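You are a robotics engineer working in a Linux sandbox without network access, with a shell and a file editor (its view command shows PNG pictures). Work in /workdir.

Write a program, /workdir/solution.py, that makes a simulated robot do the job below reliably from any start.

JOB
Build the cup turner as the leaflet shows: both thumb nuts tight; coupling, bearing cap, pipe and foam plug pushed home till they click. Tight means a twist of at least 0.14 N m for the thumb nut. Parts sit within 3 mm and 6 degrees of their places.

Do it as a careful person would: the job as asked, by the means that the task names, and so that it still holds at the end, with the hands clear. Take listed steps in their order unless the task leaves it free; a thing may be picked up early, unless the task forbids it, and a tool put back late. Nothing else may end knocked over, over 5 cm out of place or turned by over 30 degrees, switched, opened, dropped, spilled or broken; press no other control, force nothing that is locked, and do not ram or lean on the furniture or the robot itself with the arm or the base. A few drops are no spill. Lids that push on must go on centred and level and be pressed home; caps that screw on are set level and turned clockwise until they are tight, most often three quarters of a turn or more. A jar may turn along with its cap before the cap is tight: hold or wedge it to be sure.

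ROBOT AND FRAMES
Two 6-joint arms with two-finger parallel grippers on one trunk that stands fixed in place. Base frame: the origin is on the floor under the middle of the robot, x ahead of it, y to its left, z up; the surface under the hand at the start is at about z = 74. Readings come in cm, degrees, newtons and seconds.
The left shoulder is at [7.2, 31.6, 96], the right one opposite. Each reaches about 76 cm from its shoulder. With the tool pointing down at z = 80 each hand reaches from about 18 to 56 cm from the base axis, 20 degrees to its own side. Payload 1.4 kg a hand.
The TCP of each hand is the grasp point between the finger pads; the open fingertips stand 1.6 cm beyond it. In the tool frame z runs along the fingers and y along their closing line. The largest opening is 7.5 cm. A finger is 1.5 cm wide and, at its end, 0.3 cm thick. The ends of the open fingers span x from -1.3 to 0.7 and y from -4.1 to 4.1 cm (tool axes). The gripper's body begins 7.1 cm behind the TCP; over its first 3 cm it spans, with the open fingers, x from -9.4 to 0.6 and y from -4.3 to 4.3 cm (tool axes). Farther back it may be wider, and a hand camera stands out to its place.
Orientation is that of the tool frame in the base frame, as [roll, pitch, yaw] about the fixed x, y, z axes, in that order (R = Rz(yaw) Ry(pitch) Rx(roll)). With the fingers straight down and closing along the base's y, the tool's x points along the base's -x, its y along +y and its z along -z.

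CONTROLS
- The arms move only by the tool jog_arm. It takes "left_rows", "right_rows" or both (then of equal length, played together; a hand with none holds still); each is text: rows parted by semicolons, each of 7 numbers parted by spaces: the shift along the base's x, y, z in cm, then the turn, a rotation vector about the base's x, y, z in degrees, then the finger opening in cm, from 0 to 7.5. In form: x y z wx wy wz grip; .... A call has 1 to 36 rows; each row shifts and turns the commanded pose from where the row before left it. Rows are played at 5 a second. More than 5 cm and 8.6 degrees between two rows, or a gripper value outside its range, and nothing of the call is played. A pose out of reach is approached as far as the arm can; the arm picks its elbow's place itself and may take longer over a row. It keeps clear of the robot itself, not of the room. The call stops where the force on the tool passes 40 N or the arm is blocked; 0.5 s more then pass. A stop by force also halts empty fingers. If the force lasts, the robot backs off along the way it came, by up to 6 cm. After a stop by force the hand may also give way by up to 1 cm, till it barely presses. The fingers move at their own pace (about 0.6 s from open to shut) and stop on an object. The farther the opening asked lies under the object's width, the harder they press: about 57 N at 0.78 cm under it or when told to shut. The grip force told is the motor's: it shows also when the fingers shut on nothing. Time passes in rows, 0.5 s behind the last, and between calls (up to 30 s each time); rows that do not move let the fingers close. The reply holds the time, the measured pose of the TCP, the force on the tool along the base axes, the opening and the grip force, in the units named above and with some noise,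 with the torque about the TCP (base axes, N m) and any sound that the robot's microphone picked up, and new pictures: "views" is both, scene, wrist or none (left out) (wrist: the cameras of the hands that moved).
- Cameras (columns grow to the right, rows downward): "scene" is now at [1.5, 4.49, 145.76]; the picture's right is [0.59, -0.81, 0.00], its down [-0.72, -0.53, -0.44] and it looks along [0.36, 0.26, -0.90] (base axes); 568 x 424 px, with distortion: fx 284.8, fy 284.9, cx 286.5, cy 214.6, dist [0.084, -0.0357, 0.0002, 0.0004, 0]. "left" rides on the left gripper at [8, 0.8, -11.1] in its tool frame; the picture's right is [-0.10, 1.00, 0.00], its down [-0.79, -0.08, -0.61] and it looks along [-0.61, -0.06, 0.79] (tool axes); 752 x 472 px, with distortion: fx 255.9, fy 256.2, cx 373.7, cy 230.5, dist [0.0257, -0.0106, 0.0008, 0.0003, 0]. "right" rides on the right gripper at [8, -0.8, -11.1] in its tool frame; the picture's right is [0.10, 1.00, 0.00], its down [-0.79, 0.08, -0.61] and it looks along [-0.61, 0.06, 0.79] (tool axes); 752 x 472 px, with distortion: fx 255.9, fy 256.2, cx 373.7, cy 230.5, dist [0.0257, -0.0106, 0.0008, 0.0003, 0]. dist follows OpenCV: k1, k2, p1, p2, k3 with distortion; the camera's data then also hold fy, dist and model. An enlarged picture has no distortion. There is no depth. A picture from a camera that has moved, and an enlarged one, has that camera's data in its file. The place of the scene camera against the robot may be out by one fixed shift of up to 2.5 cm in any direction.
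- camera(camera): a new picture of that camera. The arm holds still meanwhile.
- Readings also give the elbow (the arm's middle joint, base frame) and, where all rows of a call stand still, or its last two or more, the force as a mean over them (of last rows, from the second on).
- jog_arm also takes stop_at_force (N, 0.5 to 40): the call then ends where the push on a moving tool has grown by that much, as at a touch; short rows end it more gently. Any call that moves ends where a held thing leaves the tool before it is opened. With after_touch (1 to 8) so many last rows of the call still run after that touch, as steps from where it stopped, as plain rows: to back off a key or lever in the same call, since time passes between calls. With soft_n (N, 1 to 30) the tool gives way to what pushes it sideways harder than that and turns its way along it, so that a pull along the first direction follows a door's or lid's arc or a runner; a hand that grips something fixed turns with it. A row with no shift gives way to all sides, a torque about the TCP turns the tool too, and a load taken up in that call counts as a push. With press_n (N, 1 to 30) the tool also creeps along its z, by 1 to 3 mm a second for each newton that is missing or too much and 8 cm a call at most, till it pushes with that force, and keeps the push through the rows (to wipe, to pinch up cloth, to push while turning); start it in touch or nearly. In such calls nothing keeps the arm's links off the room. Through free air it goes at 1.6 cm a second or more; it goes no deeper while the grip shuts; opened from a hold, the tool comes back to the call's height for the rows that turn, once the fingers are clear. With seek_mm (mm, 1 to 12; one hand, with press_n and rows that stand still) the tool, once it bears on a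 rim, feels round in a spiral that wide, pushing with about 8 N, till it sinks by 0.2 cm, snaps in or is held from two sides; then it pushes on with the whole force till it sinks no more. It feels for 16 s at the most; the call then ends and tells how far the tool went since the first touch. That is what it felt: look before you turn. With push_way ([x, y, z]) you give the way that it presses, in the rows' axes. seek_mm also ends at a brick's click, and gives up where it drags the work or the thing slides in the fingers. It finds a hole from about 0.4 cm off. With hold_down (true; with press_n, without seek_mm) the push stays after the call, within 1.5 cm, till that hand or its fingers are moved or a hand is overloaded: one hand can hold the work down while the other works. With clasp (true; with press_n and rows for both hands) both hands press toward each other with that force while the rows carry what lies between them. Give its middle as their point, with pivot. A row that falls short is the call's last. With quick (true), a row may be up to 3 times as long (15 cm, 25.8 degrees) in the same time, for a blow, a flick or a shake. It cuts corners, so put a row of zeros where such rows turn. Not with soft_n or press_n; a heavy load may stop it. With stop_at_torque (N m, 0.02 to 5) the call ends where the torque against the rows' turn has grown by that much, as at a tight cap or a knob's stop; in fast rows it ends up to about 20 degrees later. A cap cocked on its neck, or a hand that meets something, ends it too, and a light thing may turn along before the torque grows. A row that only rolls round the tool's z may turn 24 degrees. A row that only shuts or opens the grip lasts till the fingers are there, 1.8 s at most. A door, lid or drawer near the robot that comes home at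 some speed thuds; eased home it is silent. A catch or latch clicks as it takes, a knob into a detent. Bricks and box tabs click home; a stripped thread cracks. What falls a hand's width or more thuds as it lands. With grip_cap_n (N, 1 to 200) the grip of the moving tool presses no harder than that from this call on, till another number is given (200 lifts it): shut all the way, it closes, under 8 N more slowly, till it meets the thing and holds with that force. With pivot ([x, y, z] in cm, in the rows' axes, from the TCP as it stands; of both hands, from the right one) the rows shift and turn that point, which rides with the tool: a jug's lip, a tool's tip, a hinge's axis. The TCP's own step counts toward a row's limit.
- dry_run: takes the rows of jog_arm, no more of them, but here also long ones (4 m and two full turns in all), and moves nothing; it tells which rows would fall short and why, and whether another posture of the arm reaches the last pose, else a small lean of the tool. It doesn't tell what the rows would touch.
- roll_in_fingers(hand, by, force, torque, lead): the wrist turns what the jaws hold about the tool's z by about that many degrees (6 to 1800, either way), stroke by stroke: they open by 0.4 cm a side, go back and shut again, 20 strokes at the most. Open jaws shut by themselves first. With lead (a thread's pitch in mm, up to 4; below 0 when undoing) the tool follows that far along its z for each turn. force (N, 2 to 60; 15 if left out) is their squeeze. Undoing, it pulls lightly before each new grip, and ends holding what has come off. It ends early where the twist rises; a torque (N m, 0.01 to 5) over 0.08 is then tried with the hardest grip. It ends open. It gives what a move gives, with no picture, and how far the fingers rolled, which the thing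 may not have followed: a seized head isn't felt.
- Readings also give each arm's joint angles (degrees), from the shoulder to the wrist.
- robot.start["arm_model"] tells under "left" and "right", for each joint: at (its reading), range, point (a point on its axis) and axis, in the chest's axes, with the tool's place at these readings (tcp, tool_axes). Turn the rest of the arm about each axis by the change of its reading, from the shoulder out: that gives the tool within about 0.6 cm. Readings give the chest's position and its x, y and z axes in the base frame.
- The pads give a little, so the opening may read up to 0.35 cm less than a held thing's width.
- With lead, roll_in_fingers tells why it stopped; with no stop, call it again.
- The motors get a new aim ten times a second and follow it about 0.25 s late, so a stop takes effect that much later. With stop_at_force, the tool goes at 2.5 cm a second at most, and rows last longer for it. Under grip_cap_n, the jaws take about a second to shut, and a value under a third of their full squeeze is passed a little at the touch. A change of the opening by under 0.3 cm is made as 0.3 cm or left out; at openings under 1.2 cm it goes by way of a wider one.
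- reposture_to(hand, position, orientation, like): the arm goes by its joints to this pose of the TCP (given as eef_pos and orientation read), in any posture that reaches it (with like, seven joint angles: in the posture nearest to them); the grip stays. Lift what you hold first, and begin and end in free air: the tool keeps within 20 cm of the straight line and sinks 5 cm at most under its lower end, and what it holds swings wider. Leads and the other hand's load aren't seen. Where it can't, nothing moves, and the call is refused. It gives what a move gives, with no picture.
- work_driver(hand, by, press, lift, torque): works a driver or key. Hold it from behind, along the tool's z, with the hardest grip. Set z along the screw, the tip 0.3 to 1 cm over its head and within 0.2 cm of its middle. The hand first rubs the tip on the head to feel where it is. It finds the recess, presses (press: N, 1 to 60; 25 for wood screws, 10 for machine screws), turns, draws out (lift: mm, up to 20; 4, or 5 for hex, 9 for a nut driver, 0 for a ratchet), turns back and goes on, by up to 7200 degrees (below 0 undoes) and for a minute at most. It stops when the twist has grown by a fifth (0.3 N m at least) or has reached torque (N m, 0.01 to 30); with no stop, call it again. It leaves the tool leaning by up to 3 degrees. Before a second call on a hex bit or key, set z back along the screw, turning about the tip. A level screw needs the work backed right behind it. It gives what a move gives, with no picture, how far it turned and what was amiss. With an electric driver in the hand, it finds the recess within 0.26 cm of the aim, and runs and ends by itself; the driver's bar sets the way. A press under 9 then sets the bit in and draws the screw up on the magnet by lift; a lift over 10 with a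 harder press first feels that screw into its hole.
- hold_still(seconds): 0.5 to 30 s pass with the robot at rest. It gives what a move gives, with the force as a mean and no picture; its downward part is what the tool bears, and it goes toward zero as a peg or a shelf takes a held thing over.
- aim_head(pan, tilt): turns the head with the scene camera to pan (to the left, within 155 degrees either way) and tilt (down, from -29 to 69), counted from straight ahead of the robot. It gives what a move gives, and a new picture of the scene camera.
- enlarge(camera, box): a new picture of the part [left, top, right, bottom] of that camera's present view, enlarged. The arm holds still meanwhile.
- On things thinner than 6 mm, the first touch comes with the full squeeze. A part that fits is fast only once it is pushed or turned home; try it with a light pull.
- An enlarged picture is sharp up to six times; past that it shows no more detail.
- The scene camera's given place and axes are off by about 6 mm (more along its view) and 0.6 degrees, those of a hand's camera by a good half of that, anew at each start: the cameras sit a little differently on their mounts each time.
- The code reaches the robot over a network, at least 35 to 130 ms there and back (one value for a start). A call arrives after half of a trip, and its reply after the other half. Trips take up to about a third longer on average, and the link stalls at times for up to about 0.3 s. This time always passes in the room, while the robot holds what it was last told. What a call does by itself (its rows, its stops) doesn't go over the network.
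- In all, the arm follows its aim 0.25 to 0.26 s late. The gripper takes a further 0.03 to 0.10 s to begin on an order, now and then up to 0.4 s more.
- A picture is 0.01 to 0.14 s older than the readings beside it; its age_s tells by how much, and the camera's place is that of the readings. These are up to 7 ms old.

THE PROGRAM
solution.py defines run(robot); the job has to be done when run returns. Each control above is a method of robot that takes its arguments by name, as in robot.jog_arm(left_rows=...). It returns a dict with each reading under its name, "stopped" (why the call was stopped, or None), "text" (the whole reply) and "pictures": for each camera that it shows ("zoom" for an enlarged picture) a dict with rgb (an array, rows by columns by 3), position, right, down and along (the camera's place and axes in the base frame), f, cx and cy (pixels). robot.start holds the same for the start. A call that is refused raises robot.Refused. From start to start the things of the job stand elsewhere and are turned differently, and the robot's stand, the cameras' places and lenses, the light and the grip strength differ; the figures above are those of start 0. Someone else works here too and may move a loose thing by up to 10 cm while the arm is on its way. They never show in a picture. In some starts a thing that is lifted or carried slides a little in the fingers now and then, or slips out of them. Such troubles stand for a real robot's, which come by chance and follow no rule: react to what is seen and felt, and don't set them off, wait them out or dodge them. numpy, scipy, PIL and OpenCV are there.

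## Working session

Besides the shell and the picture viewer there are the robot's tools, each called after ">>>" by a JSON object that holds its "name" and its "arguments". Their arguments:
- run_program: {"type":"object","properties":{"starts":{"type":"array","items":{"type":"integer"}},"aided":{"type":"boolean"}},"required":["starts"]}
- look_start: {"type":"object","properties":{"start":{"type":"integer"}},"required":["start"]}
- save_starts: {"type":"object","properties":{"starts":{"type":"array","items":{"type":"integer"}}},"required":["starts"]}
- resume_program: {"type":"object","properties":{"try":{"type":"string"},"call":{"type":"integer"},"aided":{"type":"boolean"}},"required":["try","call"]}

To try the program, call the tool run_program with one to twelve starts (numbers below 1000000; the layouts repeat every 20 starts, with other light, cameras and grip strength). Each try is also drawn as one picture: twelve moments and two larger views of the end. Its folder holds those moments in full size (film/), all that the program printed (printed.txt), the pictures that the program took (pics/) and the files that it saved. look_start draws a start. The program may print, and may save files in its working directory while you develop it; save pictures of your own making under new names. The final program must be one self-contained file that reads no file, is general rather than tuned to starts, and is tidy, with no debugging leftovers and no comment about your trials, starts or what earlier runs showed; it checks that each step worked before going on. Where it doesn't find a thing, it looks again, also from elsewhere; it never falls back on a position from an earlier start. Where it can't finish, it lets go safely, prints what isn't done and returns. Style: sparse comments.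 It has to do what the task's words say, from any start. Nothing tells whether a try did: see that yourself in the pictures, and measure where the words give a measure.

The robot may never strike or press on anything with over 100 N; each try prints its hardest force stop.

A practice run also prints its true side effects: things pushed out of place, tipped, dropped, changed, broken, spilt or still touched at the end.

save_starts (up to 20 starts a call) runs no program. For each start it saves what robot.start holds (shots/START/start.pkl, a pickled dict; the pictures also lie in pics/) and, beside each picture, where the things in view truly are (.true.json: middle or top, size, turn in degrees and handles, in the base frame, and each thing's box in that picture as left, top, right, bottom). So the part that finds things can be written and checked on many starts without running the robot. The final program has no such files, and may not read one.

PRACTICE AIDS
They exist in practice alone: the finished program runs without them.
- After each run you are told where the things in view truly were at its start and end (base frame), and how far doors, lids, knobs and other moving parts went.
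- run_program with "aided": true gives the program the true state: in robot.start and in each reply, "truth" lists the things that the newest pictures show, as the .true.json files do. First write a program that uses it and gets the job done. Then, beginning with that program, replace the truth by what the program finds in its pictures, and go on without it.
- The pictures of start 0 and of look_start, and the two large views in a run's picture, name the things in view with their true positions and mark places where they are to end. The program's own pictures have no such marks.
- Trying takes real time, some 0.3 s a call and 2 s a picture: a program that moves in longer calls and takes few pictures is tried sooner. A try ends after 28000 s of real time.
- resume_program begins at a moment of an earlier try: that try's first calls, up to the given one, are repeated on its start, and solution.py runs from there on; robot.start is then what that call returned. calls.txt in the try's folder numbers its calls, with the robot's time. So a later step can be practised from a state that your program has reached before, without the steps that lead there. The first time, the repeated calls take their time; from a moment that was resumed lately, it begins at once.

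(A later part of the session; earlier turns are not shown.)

```bash
cd /workdir; ls; ls src dev runs; wc -l src/* dev/*.py
```

```text
dev
pics
runs
shots
solution.py
src
start0
dev:
build.py
dims0.py
draw.py
dry.py
e1.py
e2.py
e3.py
e4.py
fr.py
fr2.py
fr3.py
hooks.py
lg.sh
lib.py
mont.py
off.py
old_geom.py
old_mesh.py
old_vision.py
plot.py
t1.py
t2.py
t3.py
vb.py
x_common.py

runs:
002_start0
003_start0
004_start1
005_start0
006_start0
006_start5
007_start6
007_start9
008_start0
009_start0
010_start0
011_start0
011_start3
012_start0
013_start0
014_start0
015_start0
016_start0
017_start0
018_start0
019_start0

src:
a_geom.py
b_mesh.py
c_parts.py
d_vision.py
e_arm.py
f_scene.py
h_move.py
i_plan.py
j_hand.py
   100 src/a_geom.py
   164 src/b_mesh.py
   144 src/c_parts.py
   318 src/d_vision.py
   187 src/e_arm.py
   122 src/f_scene.py
   122 src/h_move.py
    66 src/i_plan.py
   123 src/j_hand.py
     8 dev/build.py
    41 dev/dims0.py
    14 dev/draw.py
    23 dev/dry.py
    26 dev/e1.py
    25 dev/e2.py
    30 dev/e3.py
    37 dev/e4.py
    21 dev/fr.py
     9 dev/fr2.py
    15 dev/fr3.py
   115 dev/hooks.py
     5 dev/lib.py
    15 dev/mont.py
     8 dev/off.py
    81 dev/old_geom.py
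   111 dev/old_mesh.py
   259 dev/old_vision.py
     9 dev/plot.py
    36 dev/t1.py
    24 dev/t2.py
    27 dev/t3.py
    94 dev/vb.py
    81 dev/x_common.py
  2460 total
```

```bash
cd /workdir; cat src/a_geom.py src/b_mesh.py
```

```text
"""Builds the cup turner.

Models of the parts are fitted to the pictures. One Kalman filter holds the poses of all things together with the
errors of the arms and cameras, so a held part can be brought onto its place by sight.
Lengths are in cm, angles in degrees, and poses are 4x4 matrices.
"""
import itertools
from collections import namedtuple

import cv2
import numpy as np
from scipy.ndimage import gaussian_filter1d
from scipy.spatial.transform import Rotation

X, Y, Z = np.eye(3)
SAME = np.eye(4)
RAD = np.pi / 180
norm = np.linalg.norm
inv = np.linalg.inv


class Trouble(Exception):
    """A step did not work out."""


# ---------------------------------------------------------------- geometry

def unit(v):
    return np.asarray(v, float) / (norm(v, axis=-1, keepdims=True) + 1e-12)


def rot(vector):
    return cv2.Rodrigues(np.asarray(vector, float) * RAD)[0]


def pose(p=(0, 0, 0), R=np.eye(3)):
    T = np.eye(4)
    T[:3, 3], T[:3, :3] = p, R
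    return T


def turn(vector):
    return pose(R=rot(vector))


def about(axis, degrees):
    """Turns about a coordinate axis, one for each angle."""
    a = np.asarray(degrees) * RAD
    T = np.tile(SAME, a.shape + (1, 1))
    i, j = (axis + 1) % 3, (axis + 2) % 3
    T[..., i, i] = T[..., j, j] = np.cos(a)
    T[..., j, i], T[..., i, j] = np.sin(a), -np.sin(a)
    return T


def apply(T, points):
    return np.asarray(points, float) @ T[:3, :3].T + T[:3, 3]


def gap(A, B):
    """Shift and turn that lead from pose A to pose B, in their common axes."""
    return np.r_[B[:3, 3] - A[:3, 3], Rotation.from_matrix(B[:3, :3] @ A[:3, :3].T).as_rotvec(degrees=True)]


def nudged(T, step):
    return pose(T[:3, 3] + step[:3], rot(step[3:]) @ T[:3, :3])


def shifted(T, shift):
    T = T.copy()
    T[..., :3, 3] += shift
    return T


def angle(a, b):
    return np.arccos(np.clip((unit(a) * unit(b)).sum(-1), -1, 1)) / RAD


def between(a, b):
    """The smallest rotation that takes direction a to direction b."""
    axis = np.cross(a, b)
    if norm(axis) < 1e-9:
        axis = np.cross(a, np.eye(3)[np.argmin(np.abs(a))])
    return rot(unit(axis) * angle(a, b))


def heading(v):
    return np.arctan2(v[1], v[0]) / RAD


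def wrap(a, period=360):
    return (a + period / 2) % period - period / 2


def skew(v):
    return np.array([[0, -v[2], v[1]], [v[2], 0, -v[0]], [-v[1], v[0], 0]])


def spread(shift, turns):
    return np.r_[np.broadcast_to(shift, 3), np.broadcast_to(turns, 3)]


# ---------------------------------------------------------------- meshes

def triangles(face):
    """Ear clipping of a flat polygon."""
    normal = np.cross(face, np.roll(face, -1, 0)).sum(0)
    left, out = list(range(len(face))), []
    while len(left) > 3:
        for k in range(len(left)):
            ear = face[[left[k - 2], left[k - 1], left[k]]]
            sides = np.roll(ear, -1, 0) - ear
            others = face[[i for i in left if i not in (left[k - 2], left[k - 1], left[k])]]
            inside = (np.cross(sides, others[:, None] - ear) @ normal > -1e-9).all(1)
            if np.cross(sides[0], sides[1]) @ normal > -1e-9 and not inside.any():
                break
        out.append(ear)
        left.pop(k - 1)
    return out + [face[left]]


def prism(outline, z0, z1, T=SAME):
    """Faces of a counter-clockwise outline drawn out along z."""
    low, high = (apply(T, [(*p, z) for p in outline]) for z in (z0, z1))
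    walls = [np.array([low[i - 1], low[i], high[i], high[i - 1]]) for i in range(len(low))]
    return [low[::-1], high] + walls


def box(xs, ys, zs):
    return prism([(xs[0], ys[0]), (xs[1], ys[0]), (xs[1], ys[1]), (xs[0], ys[1])], *zs)


def lathe(profile, T=SAME, n=40):
    """Faces of a profile of (radius, z), listed with the solid on its left, turned about z."""
    a = (np.arange(n) + 0.5) * 2 * np.pi / n
    rings = [apply(T, np.c_[r * np.cos(a), r * np.sin(a), np.full(n, z)]) for r, z in profile]
    faces = []
    for (r0, _), (r1, _), p, q in zip(profile, profile[1:], rings, rings[1:]):
        for i in range(n):
            corners = [p[i - 1], p[i], q[i], q[i - 1]]
            faces.append(np.array(corners[1:] if r0 == 0 else corners[:3] if r1 == 0 else corners))
    return faces


def pocket(xs, ys, top, depth):
    """Walls and floor of a rectangular hollow."""
    faces = box(xs, ys, (top - depth, top))
    return [f[::-1] for f in faces[:1] + faces[2:]]


def plate(xs, ys, zs, hollows):
    """Faces of a box with hollows (xs, ys, depth) in its top."""
    faces = box(xs, ys, zs)
    del faces[1]
    gx = sorted({*xs, *(v for h in hollows for v in h[0])})
    gy = sorted({*ys, *(v for h in hollows for v in h[1])})
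    for cx, cy in itertools.product(zip(gx, gx[1:]), zip(gy, gy[1:])):
        if not any(h[0][0] < np.mean(cx) < h[0][1] and h[1][0] < np.mean(cy) < h[1][1] for h in hollows):
            faces.append(box(cx, cy, zs)[1])
    for hx, hy, depth in hollows:
        faces += pocket(hx, hy, zs[1], depth)
    return faces


class Mesh:
    """Triangles that hide things, and the edges that a camera may see."""

    def __init__(self, *solids, rings=()):
        tris, edges = [], []
        for faces in solids:
            sides = {}
            for face in faces:
                normal = unit(np.cross(face, np.roll(face, -1, 0)).sum(0))
                tris += triangles(face)
                for p, q in zip(face, np.roll(face, -1, 0)):
                    key = frozenset((tuple(p.round(6)), tuple(q.round(6))))
                    sides.setdefault(key, [p, q]).append(normal)
            for side in sides.values():
                if len(side) == 3:
                    side += self.neighbours(faces, *side)
                if len(side) > 3 and side[2] @ side[3] < 0.998:
                    edges.append(side[:4])
        for centre, axis, radius in rings:
            a = np.arange(21) * np.pi / 10
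            points = centre + radius * np.c_[np.cos(a), np.sin(a), 0 * a] @ between(Z, axis).T
            edges += [[p, q, axis, 0 * axis] for p, q in zip(points, points[1:])]
        self.tris = np.array(tris)
        self.p, self.q, self.n1, self.n2 = np.array(edges).transpose(1, 0, 2)
        self.crease = (self.n1 * self.n2).sum(1) < 0.87
        self.corners = np.unique(self.tris.reshape(-1, 3).round(4), axis=0)
        self.middle = (self.corners.min(0) + self.corners.max(0)) / 2
        self.radius = norm(self.corners - self.middle, axis=1).max()

    @staticmethod
    def neighbours(faces, p, q, own):
        """Normal of the face that meets the edge p-q along a shorter stretch of it."""
        for face in faces:
            t = (face - p) @ unit(q - p)
            on = (norm(face - p - np.outer(t, unit(q - p)), axis=1) < 1e-6) & (t > -1e-6) & (t < norm(q - p) + 1e-6)
            normal = unit(np.cross(face, np.roll(face, -1, 0)).sum(0))
            if on.sum() > 1 and abs(normal @ own) < 0.99:
                return [normal]
        return []

    def surface(self, spacing):
        """Points spread over the faces, and more densely along the edges."""
        a, b, c = self.tris.transpose(1, 0, 2)
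        area = norm(np.cross(b - a, c - a), axis=1) / 2
        rng = np.random.default_rng(0)
        k = rng.choice(len(area), int(area.sum() / spacing ** 2) + 1, p=area / area.sum())
        faces = np.einsum('ij,ijk->ik', rng.dirichlet([1, 1, 1], len(k)), self.tris[k])
        edges = [np.linspace(p, q, int(2 * norm(q - p) / spacing) + 2)
                 for p, q in zip(self.p[self.crease], self.q[self.crease])]
        points = np.concatenate([self.corners] + edges + [faces])
        return points[np.unique(np.floor(points * 3 / spacing), axis=0, return_index=True)[1]]


Block = namedtuple('Block', 'T half round')


def block(xs, ys, zs):
    bounds = np.array([xs, ys, zs], float)
    return Block(pose(bounds.mean(1)), np.ptp(bounds, axis=1) / 2, False)


def rod(radius, z0, z1, T=SAME):
    return Block(T @ pose((0, 0, (z0 + z1) / 2)), np.array([radius, radius, (z1 - z0) / 2]), True)


def carried(blocks, T):
    return [Block(T @ b.T, b.half, b.round) for b in blocks]


class Solids:
    """Boxes and cylinders to keep clear of."""

    def __init__(self, blocks):
        self.back = inv(np.array([b.T for b in blocks]))
        self.half = np.array([b.half for b in blocks])
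        self.round = np.array([b.round for b in blocks])

    def distances(self, points, which=slice(None)):
        back, half = self.back[which], self.half[which][:, None]
        local = np.abs(points @ back[:, :3, :3].transpose(0, 2, 1) + back[:, None, :3, 3])
        rods = self.round[which]
        local[rods, :, 0] = np.hypot(local[rods, :, 0], local[rods, :, 1])
        local[rods, :, 1] = 0
        out = local - half
        return norm(np.maximum(out, 0), axis=2) + np.minimum(out.max(2), 0)

    def clearance(self, balls, enough=3.0):
        """Least distance to the balls, given as rows of centre and radius."""
        centres, radii = balls[:, :3], balls[:, 3]
        middle = centres.mean(0)
        near = self.distances(middle[None])[:, 0] < (norm(centres - middle, axis=1) + radii).max() + enough
        return min(enough, (self.distances(centres, near) - radii).min()) if near.any() else enough


def balls(points, radius):
    return np.c_[points, np.full(len(points), radius)]


def moved(T, rows):
    return np.c_[apply(T, rows[:, :3]), rows[:, 3]]
```

```bash
cd /workdir; cat src/c_parts.py
```

```text
# ---------------------------------------------------------------- the parts, each with x along the pipe and z up

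LEVEL = pose(R=[[0, 0, 1], [1, 0, 0], [0, 1, 0]])
HALF_TURN = about(2, [0, 180])
ANY_ROLL = about(0, np.arange(0, 360, 15))
Grip = namedtuple('Grip', 'T width cost')


def grips(point, closing, width, depths=(0.5,), cost=0.0):
    """Tool poses all round a closing line; depths tell how far beyond the TCP that line lies."""
    start = pose(point, between(Y, closing))
    return [Grip(start @ T @ flip @ pose((0, 0, -depth)), width, cost + 0.6 * k)
            for T in about(1, np.arange(0, 360, 15)) for flip in HALF_TURN for k, depth in enumerate(depths)]


def rest(up, height):
    return pose((0, 0, height), between(up, Z))


class Shape:
    """twins: turns that change nothing. rests: the ways it can lie on a flat top."""

    def __init__(self, mesh, blocks, rests, holds=(), twins=(SAME,), colour=None):
        self.mesh, self.blocks, self.rests, self.colour = mesh, blocks, rests, colour
        self.grips, self.twins = list(holds), np.array(twins)
        self.balls = balls(mesh.surface(max(1.0, mesh.radius / 4)), 0.0)


def upright(thickness, top, radius, mouth, stud, stud_top):
    half = [(2.3, -1.5), (2.5, -1.3), (2.5, 0), (5, 0), (5, top - 0.4), (4.6, top), (radius + mouth, top),
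            (radius, top - mouth)]
    arc = [(radius * np.cos(a), 7.5 - radius * np.sin(a)) for a in np.linspace(0, np.pi, 13)]
    xs, pin = (-thickness / 2, thickness / 2), [(0, top - 0.3), (0.3, top - 0.3), (0.3, stud_top - 0.08),
                                                (0.22, stud_top), (0, stud_top)]
    mesh = Mesh(prism(half + arc + [(-y, z) for y, z in half[::-1]], *xs, LEVEL),
                *[lathe(pin, pose((0, y, 0)), 16) for y in (-stud, stud)])
    blocks = [block(xs, (-2.5, 2.5), (-1.5, 0)), block(xs, (-5, 5), (0, 7.5 - radius))]
    for s in (-1, 1):
        blocks += [block(xs, (s * radius, s * 5), (0, top)), rod(0.3, top, stud_top, pose((0, s * stud, 0)))]
    prong = (radius + 5) / 2
    holds = grips((0, prong - 0.3, 6.5), X, thickness) + grips((0, prong, 7.5), X, thickness, cost=0.5)
    holds += grips((0, 0, 4.6), X, thickness, cost=-0.5) + grips((0, prong, 8.2), Y, 5 - radius, (0.7,), 3)
    return Shape(mesh, blocks, [rest(X, thickness / 2), rest(Y, 5)], holds, HALF_TURN, 'wood')


def beam(width, length, height, holes, top_radius, low_radius, colour):
    size = [(-v / 2, v / 2) for v in (width, length, height)]
    rings = [(np.array([0, y, s * height / 2]), s * Z, r)
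             for y in (-holes, holes) for s, r in ((1, top_radius), (-1, low_radius))]
    holds = grips((0, 0, 0), X, width, (1.1, 1.4)) + grips((0, 0, 0), Z, height, (1.1, 1.4), 1)
    for axis, size_across in ((X, width), (Z, height)):
        holds += grips((0, 0.27 * length, 0), axis, size_across, (1.1, 1.4), 2.5)
    return Shape(Mesh(box(*size), rings=rings), [block(*size)],
                 [rest(Z, height / 2), rest(X, width / 2), rest(-Z, height / 2)], holds, HALF_TURN, colour)


def make_base():
    hollows = [((-12.45, -10.55), (-2.55, 2.55), 1.7), ((-1.15, 0.15), (-2.55, 2.55), 1.7),
               ((2.89, 14.09), (-2.92, 2.92), 0.4)]
    blocks = [block((-15, 15), (s * 2.9, s * 6), (0, 2.1)) for s in (-1, 1)]
    for x0, x1, top in ((-15, -12.45, 2.1), (-12.45, -10.55, 0.4), (-10.55, 2.89, 2.1), (2.89, 15, 1.7)):
        blocks.append(block((x0, x1), (-3, 3), (0, top)))
    return Shape(Mesh(plate((-15, 15), (-6, 6), (0.3, 2.1), hollows)), blocks, [SAME], colour='wood')


def make_motor():
    body = [(0, -1.2), (2.7, -1.2), (2.7, -1.03), (2.46, -1.03), (2.46, 1.16), (0, 1.16)]
    shaft = [(0, 1), (0.35, 1), (0.35, 2.7), (0.25, 2.8), (0, 2.8)]
    ears = [((0.99, 1.16), ys, (-0.58, 0.58)) for ys in ((2.42, 3.3), (-3.3, -2.42))]
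    mesh = Mesh(lathe(body, LEVEL), lathe(shaft, LEVEL, 20), *[box(*ear) for ear in ears])
    blocks = [rod(2.46, -1.2, 1.16, LEVEL), rod(2.7, -1.2, -1.03, LEVEL), rod(0.35, 1, 2.8, LEVEL)]
    holds = grips((-0.02, 0, 1.5), X, 2.36, (0.6, 0.9)) + grips((-0.2, 0, 0), Z, 5.4, (0.8,), 3)
    rests = [pose((0, 0, 2.55), rot(6 * Y) @ rot(roll * X)) for roll in (0, -45, 45)] + [rest(X, 1.2)]
    return Shape(mesh, blocks + [block(*ear) for ear in ears], rests, holds, about(0, [0, 180]))


def make_nut():
    profile = [(0, -0.65), (0.68, -0.65), (0.68, -0.2), (0.97, -0.2), (1.05, -0.12), (1.05, 0.57), (0.97, 0.65),
               (0, 0.65)]
    mesh = Mesh(lathe(profile), rings=[(0.65 * Z, Z, 0.32), (-0.65 * Z, -Z, 0.38)])
    return Shape(mesh, [rod(1.05, -0.2, 0.65), rod(0.68, -0.65, 0)], [rest(Z, 0.65), rest(-Z, 0.65), rest(X, 1.05)],
                 grips((0, 0, 0.22), Y, 2.1, (0.85, 1.15)), about(2, np.arange(0, 360, 15)), 'gold')


def make_coupling():
    profile = [(0, -0.6), (0.37, -0.6), (0.37, -1.65), (0.52, -1.8), (1.25, -1.8), (1.35, -1.7), (1.35, 1.8),
               (1.25, 1.8), (1.1, 1.65), (1.1, 0), (0, 0)]
    return Shape(Mesh(lathe(profile, LEVEL)), [rod(1.35, -1.8, 1.8, LEVEL)],
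                 [rest(Z, 1.35), rest(X, 1.8), rest(-X, 1.8)], grips((0.3, 0, 0), Y, 2.7, (0.6, 0.9)), ANY_ROLL)


def make_bush():
    half = [(1.14, -0.76), (1.29, -0.91), (1.8, -0.91), (1.8, -0.66), (1.45, -0.66)]
    profile = half + [(r, -z) for r, z in half[::-1]] + half[:1]
    holds = grips((0, 0, 0.9), X, 1.82) + grips((0, 0, 0), Y, 3.6, (0.9,), 3)
    return Shape(Mesh(lathe(profile, LEVEL)), [rod(1.8, -0.91, 0.91, LEVEL)], [rest(Z, 1.8), rest(X, 0.91)], holds,
                 [a @ b for a in ANY_ROLL for b in HALF_TURN], 'black')


def make_pipe():
    profile = [(0.8, -10), (0.97, -10), (1.07, -9.9), (1.07, 9.9), (0.97, 10), (0.8, 10), (0.8, -10)]
    band = [(1.02, 3.65), (1.075, 3.65), (1.075, 5.65), (1.02, 5.65)]
    holds = grips((3.6, 0, 0), Y, 2.14, (0.7, 1.0)) + grips((6, 0, 0), Y, 2.14, (0.7, 1.0), 1)
    return Shape(Mesh(lathe(profile, LEVEL, 28), lathe(band, LEVEL, 28)), [rod(1.07, -10, 10, LEVEL)],
                 [rest(Z, 1.07)], holds, ANY_ROLL, 'blue')


def make_foam():
    profile = [(0, 1), (1.09, 1), (1.09, -2.6), (1.29, -2.8), (2.7, -2.8), (2.9, -2.6), (2.9, 1.6), (2.4, 2.8),
               (0, 2.8)]
    return Shape(Mesh(lathe(profile, LEVEL)), [rod(2.9, -2.8, 2.8, LEVEL)], [rest(Z, 2.9), rest(X, 2.8), rest(-X, 2.8)],
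                 grips((0, 0, 0), Y, 5.8, (0.3,)), ANY_ROLL, 'green')


def make_tray():
    size = (-5.5, 5.5), (-2.8, 2.8), (-0.9, 0.9)
    holds = grips((0, 0, 0.2), Y, 5.6, (0.9, 1.2)) + grips((3, 0, 0.2), Y, 5.6, (0.9, 1.2), 1.5)
    holds += grips((0, 1.8, 0), Z, 1.8, cost=4) + grips((5.35, 0, 0.45), X, 0.3, (0.95,), 4)
    holds += grips((0, 2.65, 0.45), Y, 0.3, (0.95,), 2.5) + grips((2.5, 2.65, 0.45), Y, 0.3, (0.95,), 3.5)
    holds += grips((-2.5, 2.65, 0.45), Y, 0.3, (0.95,), 3.5)
    blocks = [block(*size[:2], (-0.9, -0.55))]
    for s in (-1, 1):
        blocks += [block((s * 5.2, s * 5.5), *size[1:]), block(size[0], (s * 2.5, s * 2.8), size[2])]
    return Shape(Mesh(plate(*size, [((-5.2, 5.2), (-2.5, 2.5), 1.45)])), blocks,
                 [rest(Z, 0.9), rest(-Z, 0.9), rest(Y, 2.8)], holds, HALF_TURN, 'pink')


def make_slab(xs, ys, zs, T=SAME):
    return Shape(Mesh([apply(T, face) for face in box(xs, ys, zs)]), carried([block(xs, ys, zs)], T), [SAME])


def make_shapes():
    board, nut = make_slab((-12, 12), (-14, 14), (0, 1.8)), make_nut()
    return {
        'base': make_base(), 'motor board': board, 'pipe board': board,
        'leaflet': make_slab((-24, 24), (0, 0.1), (0, 30.5), turn(-29 * X)),
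        'motor upright': upright(1.8, 9.85, 2.53, 0.2, 3.7, 12.05),
        'pipe upright': upright(1.2, 9.0, 1.5, 0.1, 3.0, 10.0),
        'drip tray': make_tray(), 'motor': make_motor(), 'clamp bar': beam(1.8, 10, 1.2, 3.7, 0.36, 0.36, 'brown'),
        'first nut': nut, 'second nut': nut, 'coupling': make_coupling(), 'bush': make_bush(),
        'bearing cap': beam(1.2, 8, 1.4, 3.0, 0.31, 0.41, 'red'), 'pipe': make_pipe(), 'foam plug': make_foam(),
    }
```

```bash
cd /workdir; cat src/d_vision.py
```

```text
# ---------------------------------------------------------------- pictures

class Node:
    """A pose, relative to a parent, that pictures may correct."""

    def __init__(self, parent=None, local=SAME):
        self.parent, self.local, self.slot = parent, local, None

    @property
    def T(self):
        return self.local if self.parent is None else self.parent.T @ self.local

    def estimate(self):
        return self.local

    def correct(self, estimate, step):
        self.local = nudged(estimate, step)

    def twists(self):
        """The shift at the origin and the turn that each of the node's unknowns causes."""
        R = np.eye(3) if self.parent is None else self.parent.T[:3, :3]
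        return np.block([[R, skew(self.T[:3, 3]) @ R * RAD], [np.zeros((3, 3)), R]])


Item = namedtuple('Item', 'mesh node offset', defaults=[SAME])


def camera_pose(data):
    return pose(data['position'], Rotation.from_matrix(np.c_[data['right'], data['down'], data['along']]).as_matrix())


class Picture:
    def __init__(self, data, node):
        self.node, self.rgb = node, np.ascontiguousarray(data['rgb'])
        self.size = np.array(self.rgb.shape[1::-1])
        self.f = np.array([data['f'], data.get('fy', data['f'])])
        self.centre = np.array([data['cx'], data['cy']]) - 0.5
        self.dist = np.asarray(data.get('dist', np.zeros(5)))
        self.tone = cv2.GaussianBlur(np.sqrt(self.rgb.astype(np.float32) + 12) * 20, (0, 0), 0.7)
        rough = cv2.Laplacian(self.tone, cv2.CV_32F)
        self.grain = max(0.35, 0.69 * float(np.median(norm(rough[::3, ::3], axis=2))))

    def pixels(self, local):
        """Pixels of points given in the camera's frame."""
        u = local[..., :2] / np.maximum(local[..., 2:], 0.1)
        if self.dist.any():
            k1, k2, p1, p2 = self.dist[:4]
            x, y = u[..., :1], u[..., 1:]
            r2 = np.minimum(x * x + y * y, 3)
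            u = u * (1 + k1 * r2 + k2 * r2 * r2) + np.concatenate(
                [2 * p1 * x * y + p2 * (r2 + 2 * x * x), p1 * (r2 + 2 * y * y) + 2 * p2 * x * y], -1)
        return u * self.f + self.centre

    def project(self, points):
        return self.pixels(apply(inv(self.node.T), points))

    def on_level(self, pixel, z):
        u = (np.asarray(pixel) - self.centre) / self.f
        for _ in range(4):
            u = u + (pixel - self.pixels(np.r_[u, 1])) / self.f
        ray, eye = self.node.T[:3, :3] @ np.r_[u, 1], self.node.T[:3, 3]
        return eye + ray * (z - eye[2]) / ray[2]

    def inside(self, pixels, border=0):
        return ((pixels >= border) & (pixels <= self.size - 1 - border)).all(-1)

    def edge_maps(self, shrink):
        """The picture's edges, sorted into eight directions and a little widened."""
        tone = cv2.resize(self.tone, None, fx=1 / shrink, fy=1 / shrink, interpolation=cv2.INTER_AREA)
        gx, gy = (cv2.Sobel(tone, cv2.CV_32F, *d) / 8 for d in ((1, 0), (0, 1)))
        xx, xy, yy = (gx * gx).sum(2), (gx * gy).sum(2), (gy * gy).sum(2)
        size, way = np.sqrt(xx + yy), 0.5 * np.arctan2(2 * xy, xx - yy)
        trust = edge_trust(np.maximum(size - cv2.GaussianBlur(size, (0, 0), 1.6), 0) / self.grain)
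        maps = []
        for k in range(8):
            m = cv2.dilate((trust * np.cos(way - k * np.pi / 8) ** 12).astype(np.float32), np.ones((3, 3), np.uint8))
            m = cv2.GaussianBlur(m, (0, 0), 0.9)
            maps.append(m - 0.7 * cv2.blur(m, (21, 21)))
        return maps


def edge_trust(strength):
    return strength ** 2 / (strength ** 2 + 1) * (0.6 + 0.4 * strength / (strength + 6))


def shift_scores(maps, pixels, layers, reach):
    """Mean value of the maps under the pixels, for every shift of up to reach."""
    h, w = maps[0].shape
    total = np.zeros((2 * reach + 1,) * 2, np.float32)
    for (x, y), k in zip(np.round(pixels).astype(int).tolist(), layers):
        x0, x1, y0, y1 = max(x - reach, 0), min(x + reach + 1, w), max(y - reach, 0), min(y + reach + 1, h)
        if x0 < x1 and y0 < y1:
            total[y0 - y + reach:y1 - y + reach, x0 - x + reach:x1 - x + reach] += maps[k][y0:y1, x0:x1]
    return total / max(len(pixels), 1)


def peak(scores):
    row, column = np.unravel_index(scores.argmax(), scores.shape)
    return scores[row, column], np.array([column, row]) - len(scores) // 2


def hidden(eye, items, points):
    """Which points, given in the frame of the camera at eye, lie behind the items."""
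    rays, back, behind = unit(points).astype(np.float32), inv(eye), np.zeros(len(points), bool)
    for item in items:
        T = back @ item.node.T @ item.offset
        near = np.flatnonzero(~behind & (norm(np.cross(rays, apply(T, item.mesh.middle)), axis=1) < item.mesh.radius))
        if not len(near):
            continue
        a, b, c = apply(T, item.mesh.tris).transpose(1, 0, 2)
        normal = np.cross(b - a, c - a)
        height = (normal * a).sum(1)
        a, b, c, normal, height = (v[height < 0] for v in (a, b, c, normal, height))
        hit = True
        for side in (np.cross(a, b), np.cross(b, c), np.cross(c, a)):
            hit = hit & (rays[near] @ unit(side).T.astype(np.float32) < -2e-6)
        i, j = np.nonzero(hit)
        reach = height[j] / np.minimum((rays[near[i]] * normal[j]).sum(1), -1e-12)
        behind[near[i[reach < norm(points[near[i]], axis=1) - 0.08]]] = True
    return behind


class Track:
    """The points on one item's visible edges in one picture, and the picture's edges near them."""

    def __init__(self, pic, item, others, spacing=6.0):
        self.pic, self.item, self.spacing = pic, item, spacing
        mesh, T = item.mesh, inv(pic.node.T) @ item.node.T @ item.offset
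        view = unit(inv(T)[:3, 3] - (mesh.p + mesh.q) / 2)
        f1, f2 = (mesh.n1 * view).sum(1), (mesh.n2 * view).sum(1)
        p, q = apply(T, mesh.p), apply(T, mesh.q)
        shown = np.flatnonzero(((f1 * f2 < 0) | mesh.crease & (np.maximum(f1, f2) > 0.02))
                               & (np.maximum(p, q)[:, 2] > 2))
        length = np.minimum(norm(pic.pixels(q[shown]) - pic.pixels(p[shown]), axis=1), 2000)
        ends = np.cumsum(length)
        at = np.arange(spacing / 2, ends[-1] if len(ends) else 0, spacing)
        k = np.searchsorted(ends, at)
        way = (mesh.q - mesh.p)[shown[k]]
        local = mesh.q[shown[k]] - ((ends[k] - at) / length[k])[:, None] * way
        points = apply(T, local)
        keep = pic.inside(pic.pixels(points), 4) & (norm(points[:, :2], axis=1) < 1.7 * points[:, 2] - 1)
        keep[keep] = ~hidden(pic.node.T, [item] + [o for o in others if o is not item], points[keep])
        self.local, self.way, self.count = local[keep], unit(way[keep]), int(keep.sum())
        self.locate()

    def locate(self):
        T = self.item.node.T @ self.item.offset
        self.points = apply(T, self.local)
        self.pixels = self.pic.project(self.points)
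        along = unit(self.pic.project(self.points + 0.02 * self.way @ T[:3, :3].T) - self.pixels)
        self.normal = along[:, ::-1] * (1, -1)
        self.scale = self.pic.f[0] / apply(inv(self.pic.node.T), self.points)[:, 2]

    def layers(self):
        return (np.round(np.arctan2(self.normal[:, 1], self.normal[:, 0]) * 8 / np.pi).astype(int) % 8).tolist()

    def scan(self, reach):
        """Finds the strongest few picture edges along each point's normal."""
        self.origin, self.across = self.pixels, self.normal
        steps = np.arange(-int(reach) - 3, int(reach) + 3.1, 0.5)
        along = self.normal[:, ::-1] * (-1, 1)
        profile = 0
        for t in (-3, -1.5, 0, 1.5, 3):
            grid = ((self.pixels + t * along)[:, None] + steps[:, None] * self.normal[:, None]).astype(np.float32)
            profile += cv2.remap(self.pic.tone, grid, None, cv2.INTER_LINEAR, borderMode=cv2.BORDER_REPLICATE) / 5
        slope = norm(gaussian_filter1d(profile, 1.3, axis=1, order=1, mode='nearest'), axis=2) * 2
        ridge = slope - gaussian_filter1d(slope, 6, axis=1, mode='nearest')
        a, b, c = slope[:, :-2], slope[:, 1:-1], slope[:, 2:]
        strength = np.where((b > a) & (b >= c), np.maximum(ridge[:, 1:-1], 0), 0)
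        place = steps[1:-1] + 0.25 * (a - c) / np.minimum(a - 2 * b + c, -1e-6)
        best = np.argsort(-strength, axis=1)[:, :5]
        self.offsets = np.take_along_axis(place, best, 1)
        self.trust = edge_trust(np.take_along_axis(strength, best, 1) / self.pic.grain)

    def match(self, width):
        """Distance to the matching picture edge, and a weight for it."""
        miss = self.offsets - ((self.pixels - self.origin) * self.across).sum(1)[:, None]
        odds = self.trust * np.exp(-0.5 * (miss / np.maximum(width, 0.022 * self.scale)[:, None]) ** 2)
        return (odds ** 2 * miss).sum(1) / ((odds ** 2).sum(1) + 1e-12), odds.max(1)

    def slopes(self):
        """How the pixels move as the item shifts and turns about the middle of the points."""
        ahead = self.pic.project(self.points[:, None] + 0.001 * np.eye(3))
        shift = (ahead - self.pixels[:, None]).transpose(0, 2, 1) / 0.001
        return np.concatenate([shift, np.cross((self.points - self.points.mean(0))[:, None], shift) * RAD], 2)

    def evidence(self, width):
        """Normal equations of that shift and turn; one picture is trusted only so far."""
        miss, weight = self.match(width)
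        w = np.sqrt(weight) / (2 * np.hypot(0.3 + 0.25 * width, 0.008 * self.scale))
        J = np.einsum('ijk,ij->ik', self.slopes(), self.across) * w[:, None]
        sight = self.points.mean(0) - self.pic.node.T[:3, 3]
        floor = np.diag(spread(0.012, 0.1) ** 2)
        floor[:3, :3] += np.outer(sight, sight) * 0.002 ** 2
        soften = inv(np.eye(6) + J.T @ J @ floor)
        return soften @ J.T @ J, soften @ J.T @ (miss * w)


def agreement(tracks, node=None):
    """How well the points found picture edges, from 0 to about 0.9, and how many points there are."""
    odds = np.concatenate([np.zeros(0)] + [t.match(1.1)[1] for t in tracks if node in (None, t.item.node)])
    return (float(odds.mean()) if len(odds) else 0.0), len(odds)


# ---------------------------------------------------------------- what is known

class Belief:
    """The joint covariance of all nodes, and its update by pictures."""

    def __init__(self):
        self.nodes, self.P = [], np.zeros((0, 0))
        self.random = np.random.default_rng(1)

    def reset(self, node, sigma):
        if node.slot is None:
            node.slot = np.arange(len(sigma)) + len(self.P)
            self.nodes.append(node)
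            self.P = np.pad(self.P, (0, len(sigma)))
        self.P[node.slot], self.P[:, node.slot] = 0, 0
        self.loosen(node, sigma)

    def loosen(self, node, sigma):
        self.P[node.slot, node.slot] += np.square(sigma)

    def fade(self, slots, keep, sigma):
        self.P[slots] *= keep
        self.P[:, slots] *= keep
        self.P[slots, slots] += (1 - keep ** 2) * np.square(sigma)

    def recast(self, node, J):
        """Makes the node's unknowns these sums of the former unknowns."""
        self.P[node.slot] = J @ self.P
        self.P[:, node.slot] = self.P @ J.T

    def measure(self, J, miss, sigma):
        before = self.state()
        gain = self.P @ J.T @ inv(J @ self.P @ J.T + np.diag(np.square(sigma)))
        self.restore(before, gain @ miss)
        self.P -= gain @ J @ self.P
        self.P = (self.P + self.P.T) / 2

    def state(self):
        return [n.estimate() for n in self.nodes], self.P.copy()

    def restore(self, state, step=None):
        step = np.zeros(len(self.P)) if step is None else step
        for node, estimate in zip(self.nodes, state[0]):
            node.correct(estimate, step[node.slot])
        self.P = state[1].copy()

    def slopes(self, node, other, point):
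        """How the unknowns shift a point of node, and turn node, against the other node."""
        J = np.zeros((6, len(self.P)))
        for link, sign in ((node, 1), (other, -1)):
            while link is not None:
                if link.slot is not None:
                    J[:, link.slot] += sign * link.twists()
                link = link.parent
        J[:3] -= skew(point) @ J[3:] * RAD
        return J

    def track_slopes(self, track):
        return self.slopes(track.item.node, track.pic.node, track.points.mean(0))

    def blur(self, track):
        """How far off the track may be, in pixels."""
        J, S = self.track_slopes(track), track.slopes()
        return float(np.sqrt(((S @ (J @ self.P @ J.T)) * S).sum((1, 2)).mean()))

    def fit(self, pic, items, others, reach, step=None):
        """Draws the items' edges onto those of the picture; returns the tracks."""
        before, size, caps = self.state(), len(self.P), {}
        step = np.zeros(size) if step is None else step
        self.restore(before, step)
        while True:
            tracks = [t for t in (Track(pic, item, others) for item in items) if t.count > 2]
            for t in tracks:
                t.cap = caps.setdefault(id(t.item), 1 + 1.5 * self.blur(t))
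                t.scan(1.3 * min(reach, 2 * t.cap))
            for share in (0.6, 0.48, 0.38, 0.3):
                H, g = np.zeros((size, size)), np.zeros(size)
                for t in tracks:
                    J, (h, pull) = self.track_slopes(t), t.evidence(min(max(reach * share, 0.9), t.cap))
                    H += J.T @ h @ J
                    g += J.T @ pull
                narrowed = np.linalg.solve(np.eye(size) + before[1] @ H, before[1])
                step = narrowed @ (g + H @ step)
                self.restore(before, step)
                for t in tracks:
                    t.locate()
            if reach <= 3:
                self.P = (narrowed + narrowed.T) / 2
                return tracks
            reach = max(3, reach * 0.42)

    def leads(self, pic, tracks, tries):
        """Starting points for a fit, from a coarse search over what the covariance allows."""
        J = np.concatenate([t.slopes() @ self.track_slopes(t) for t in tracks])
        pixels, layers = np.concatenate([t.pixels for t in tracks]), sum((t.layers() for t in tracks), [])
        values, vectors = np.linalg.eigh(self.P)
        root = vectors * np.sqrt(np.maximum(values, 0))
        moves = J @ root
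        reach = min(2.6 * norm(moves.mean(0), axis=1).max(), 170)
        shrink = int(np.clip(reach / 22, 1, 4))
        maps, found = pic.edge_maps(shrink), []
        for k in range(tries):
            bend = moves @ self.random.normal(size=len(root)) * (k > 0)
            bend -= bend.mean(0)
            score, shift = peak(shift_scores(maps, (pixels + bend + 0.5) / shrink - 0.5, layers, int(reach / shrink) + 2))
            found.append((score, bend + shift * shrink))
        kept = []
        for _, move in sorted(found, key=lambda f: -f[0]):
            if len(kept) < 3 and all(norm(move - other, axis=1).mean() > 4 * shrink for other in kept):
                kept.append(move)
        A = moves.reshape(-1, len(root)) / shrink / 3
        return [root @ np.linalg.solve(A.T @ A + np.eye(len(root)), A.T @ move.ravel() / shrink / 3) for move in kept]
```

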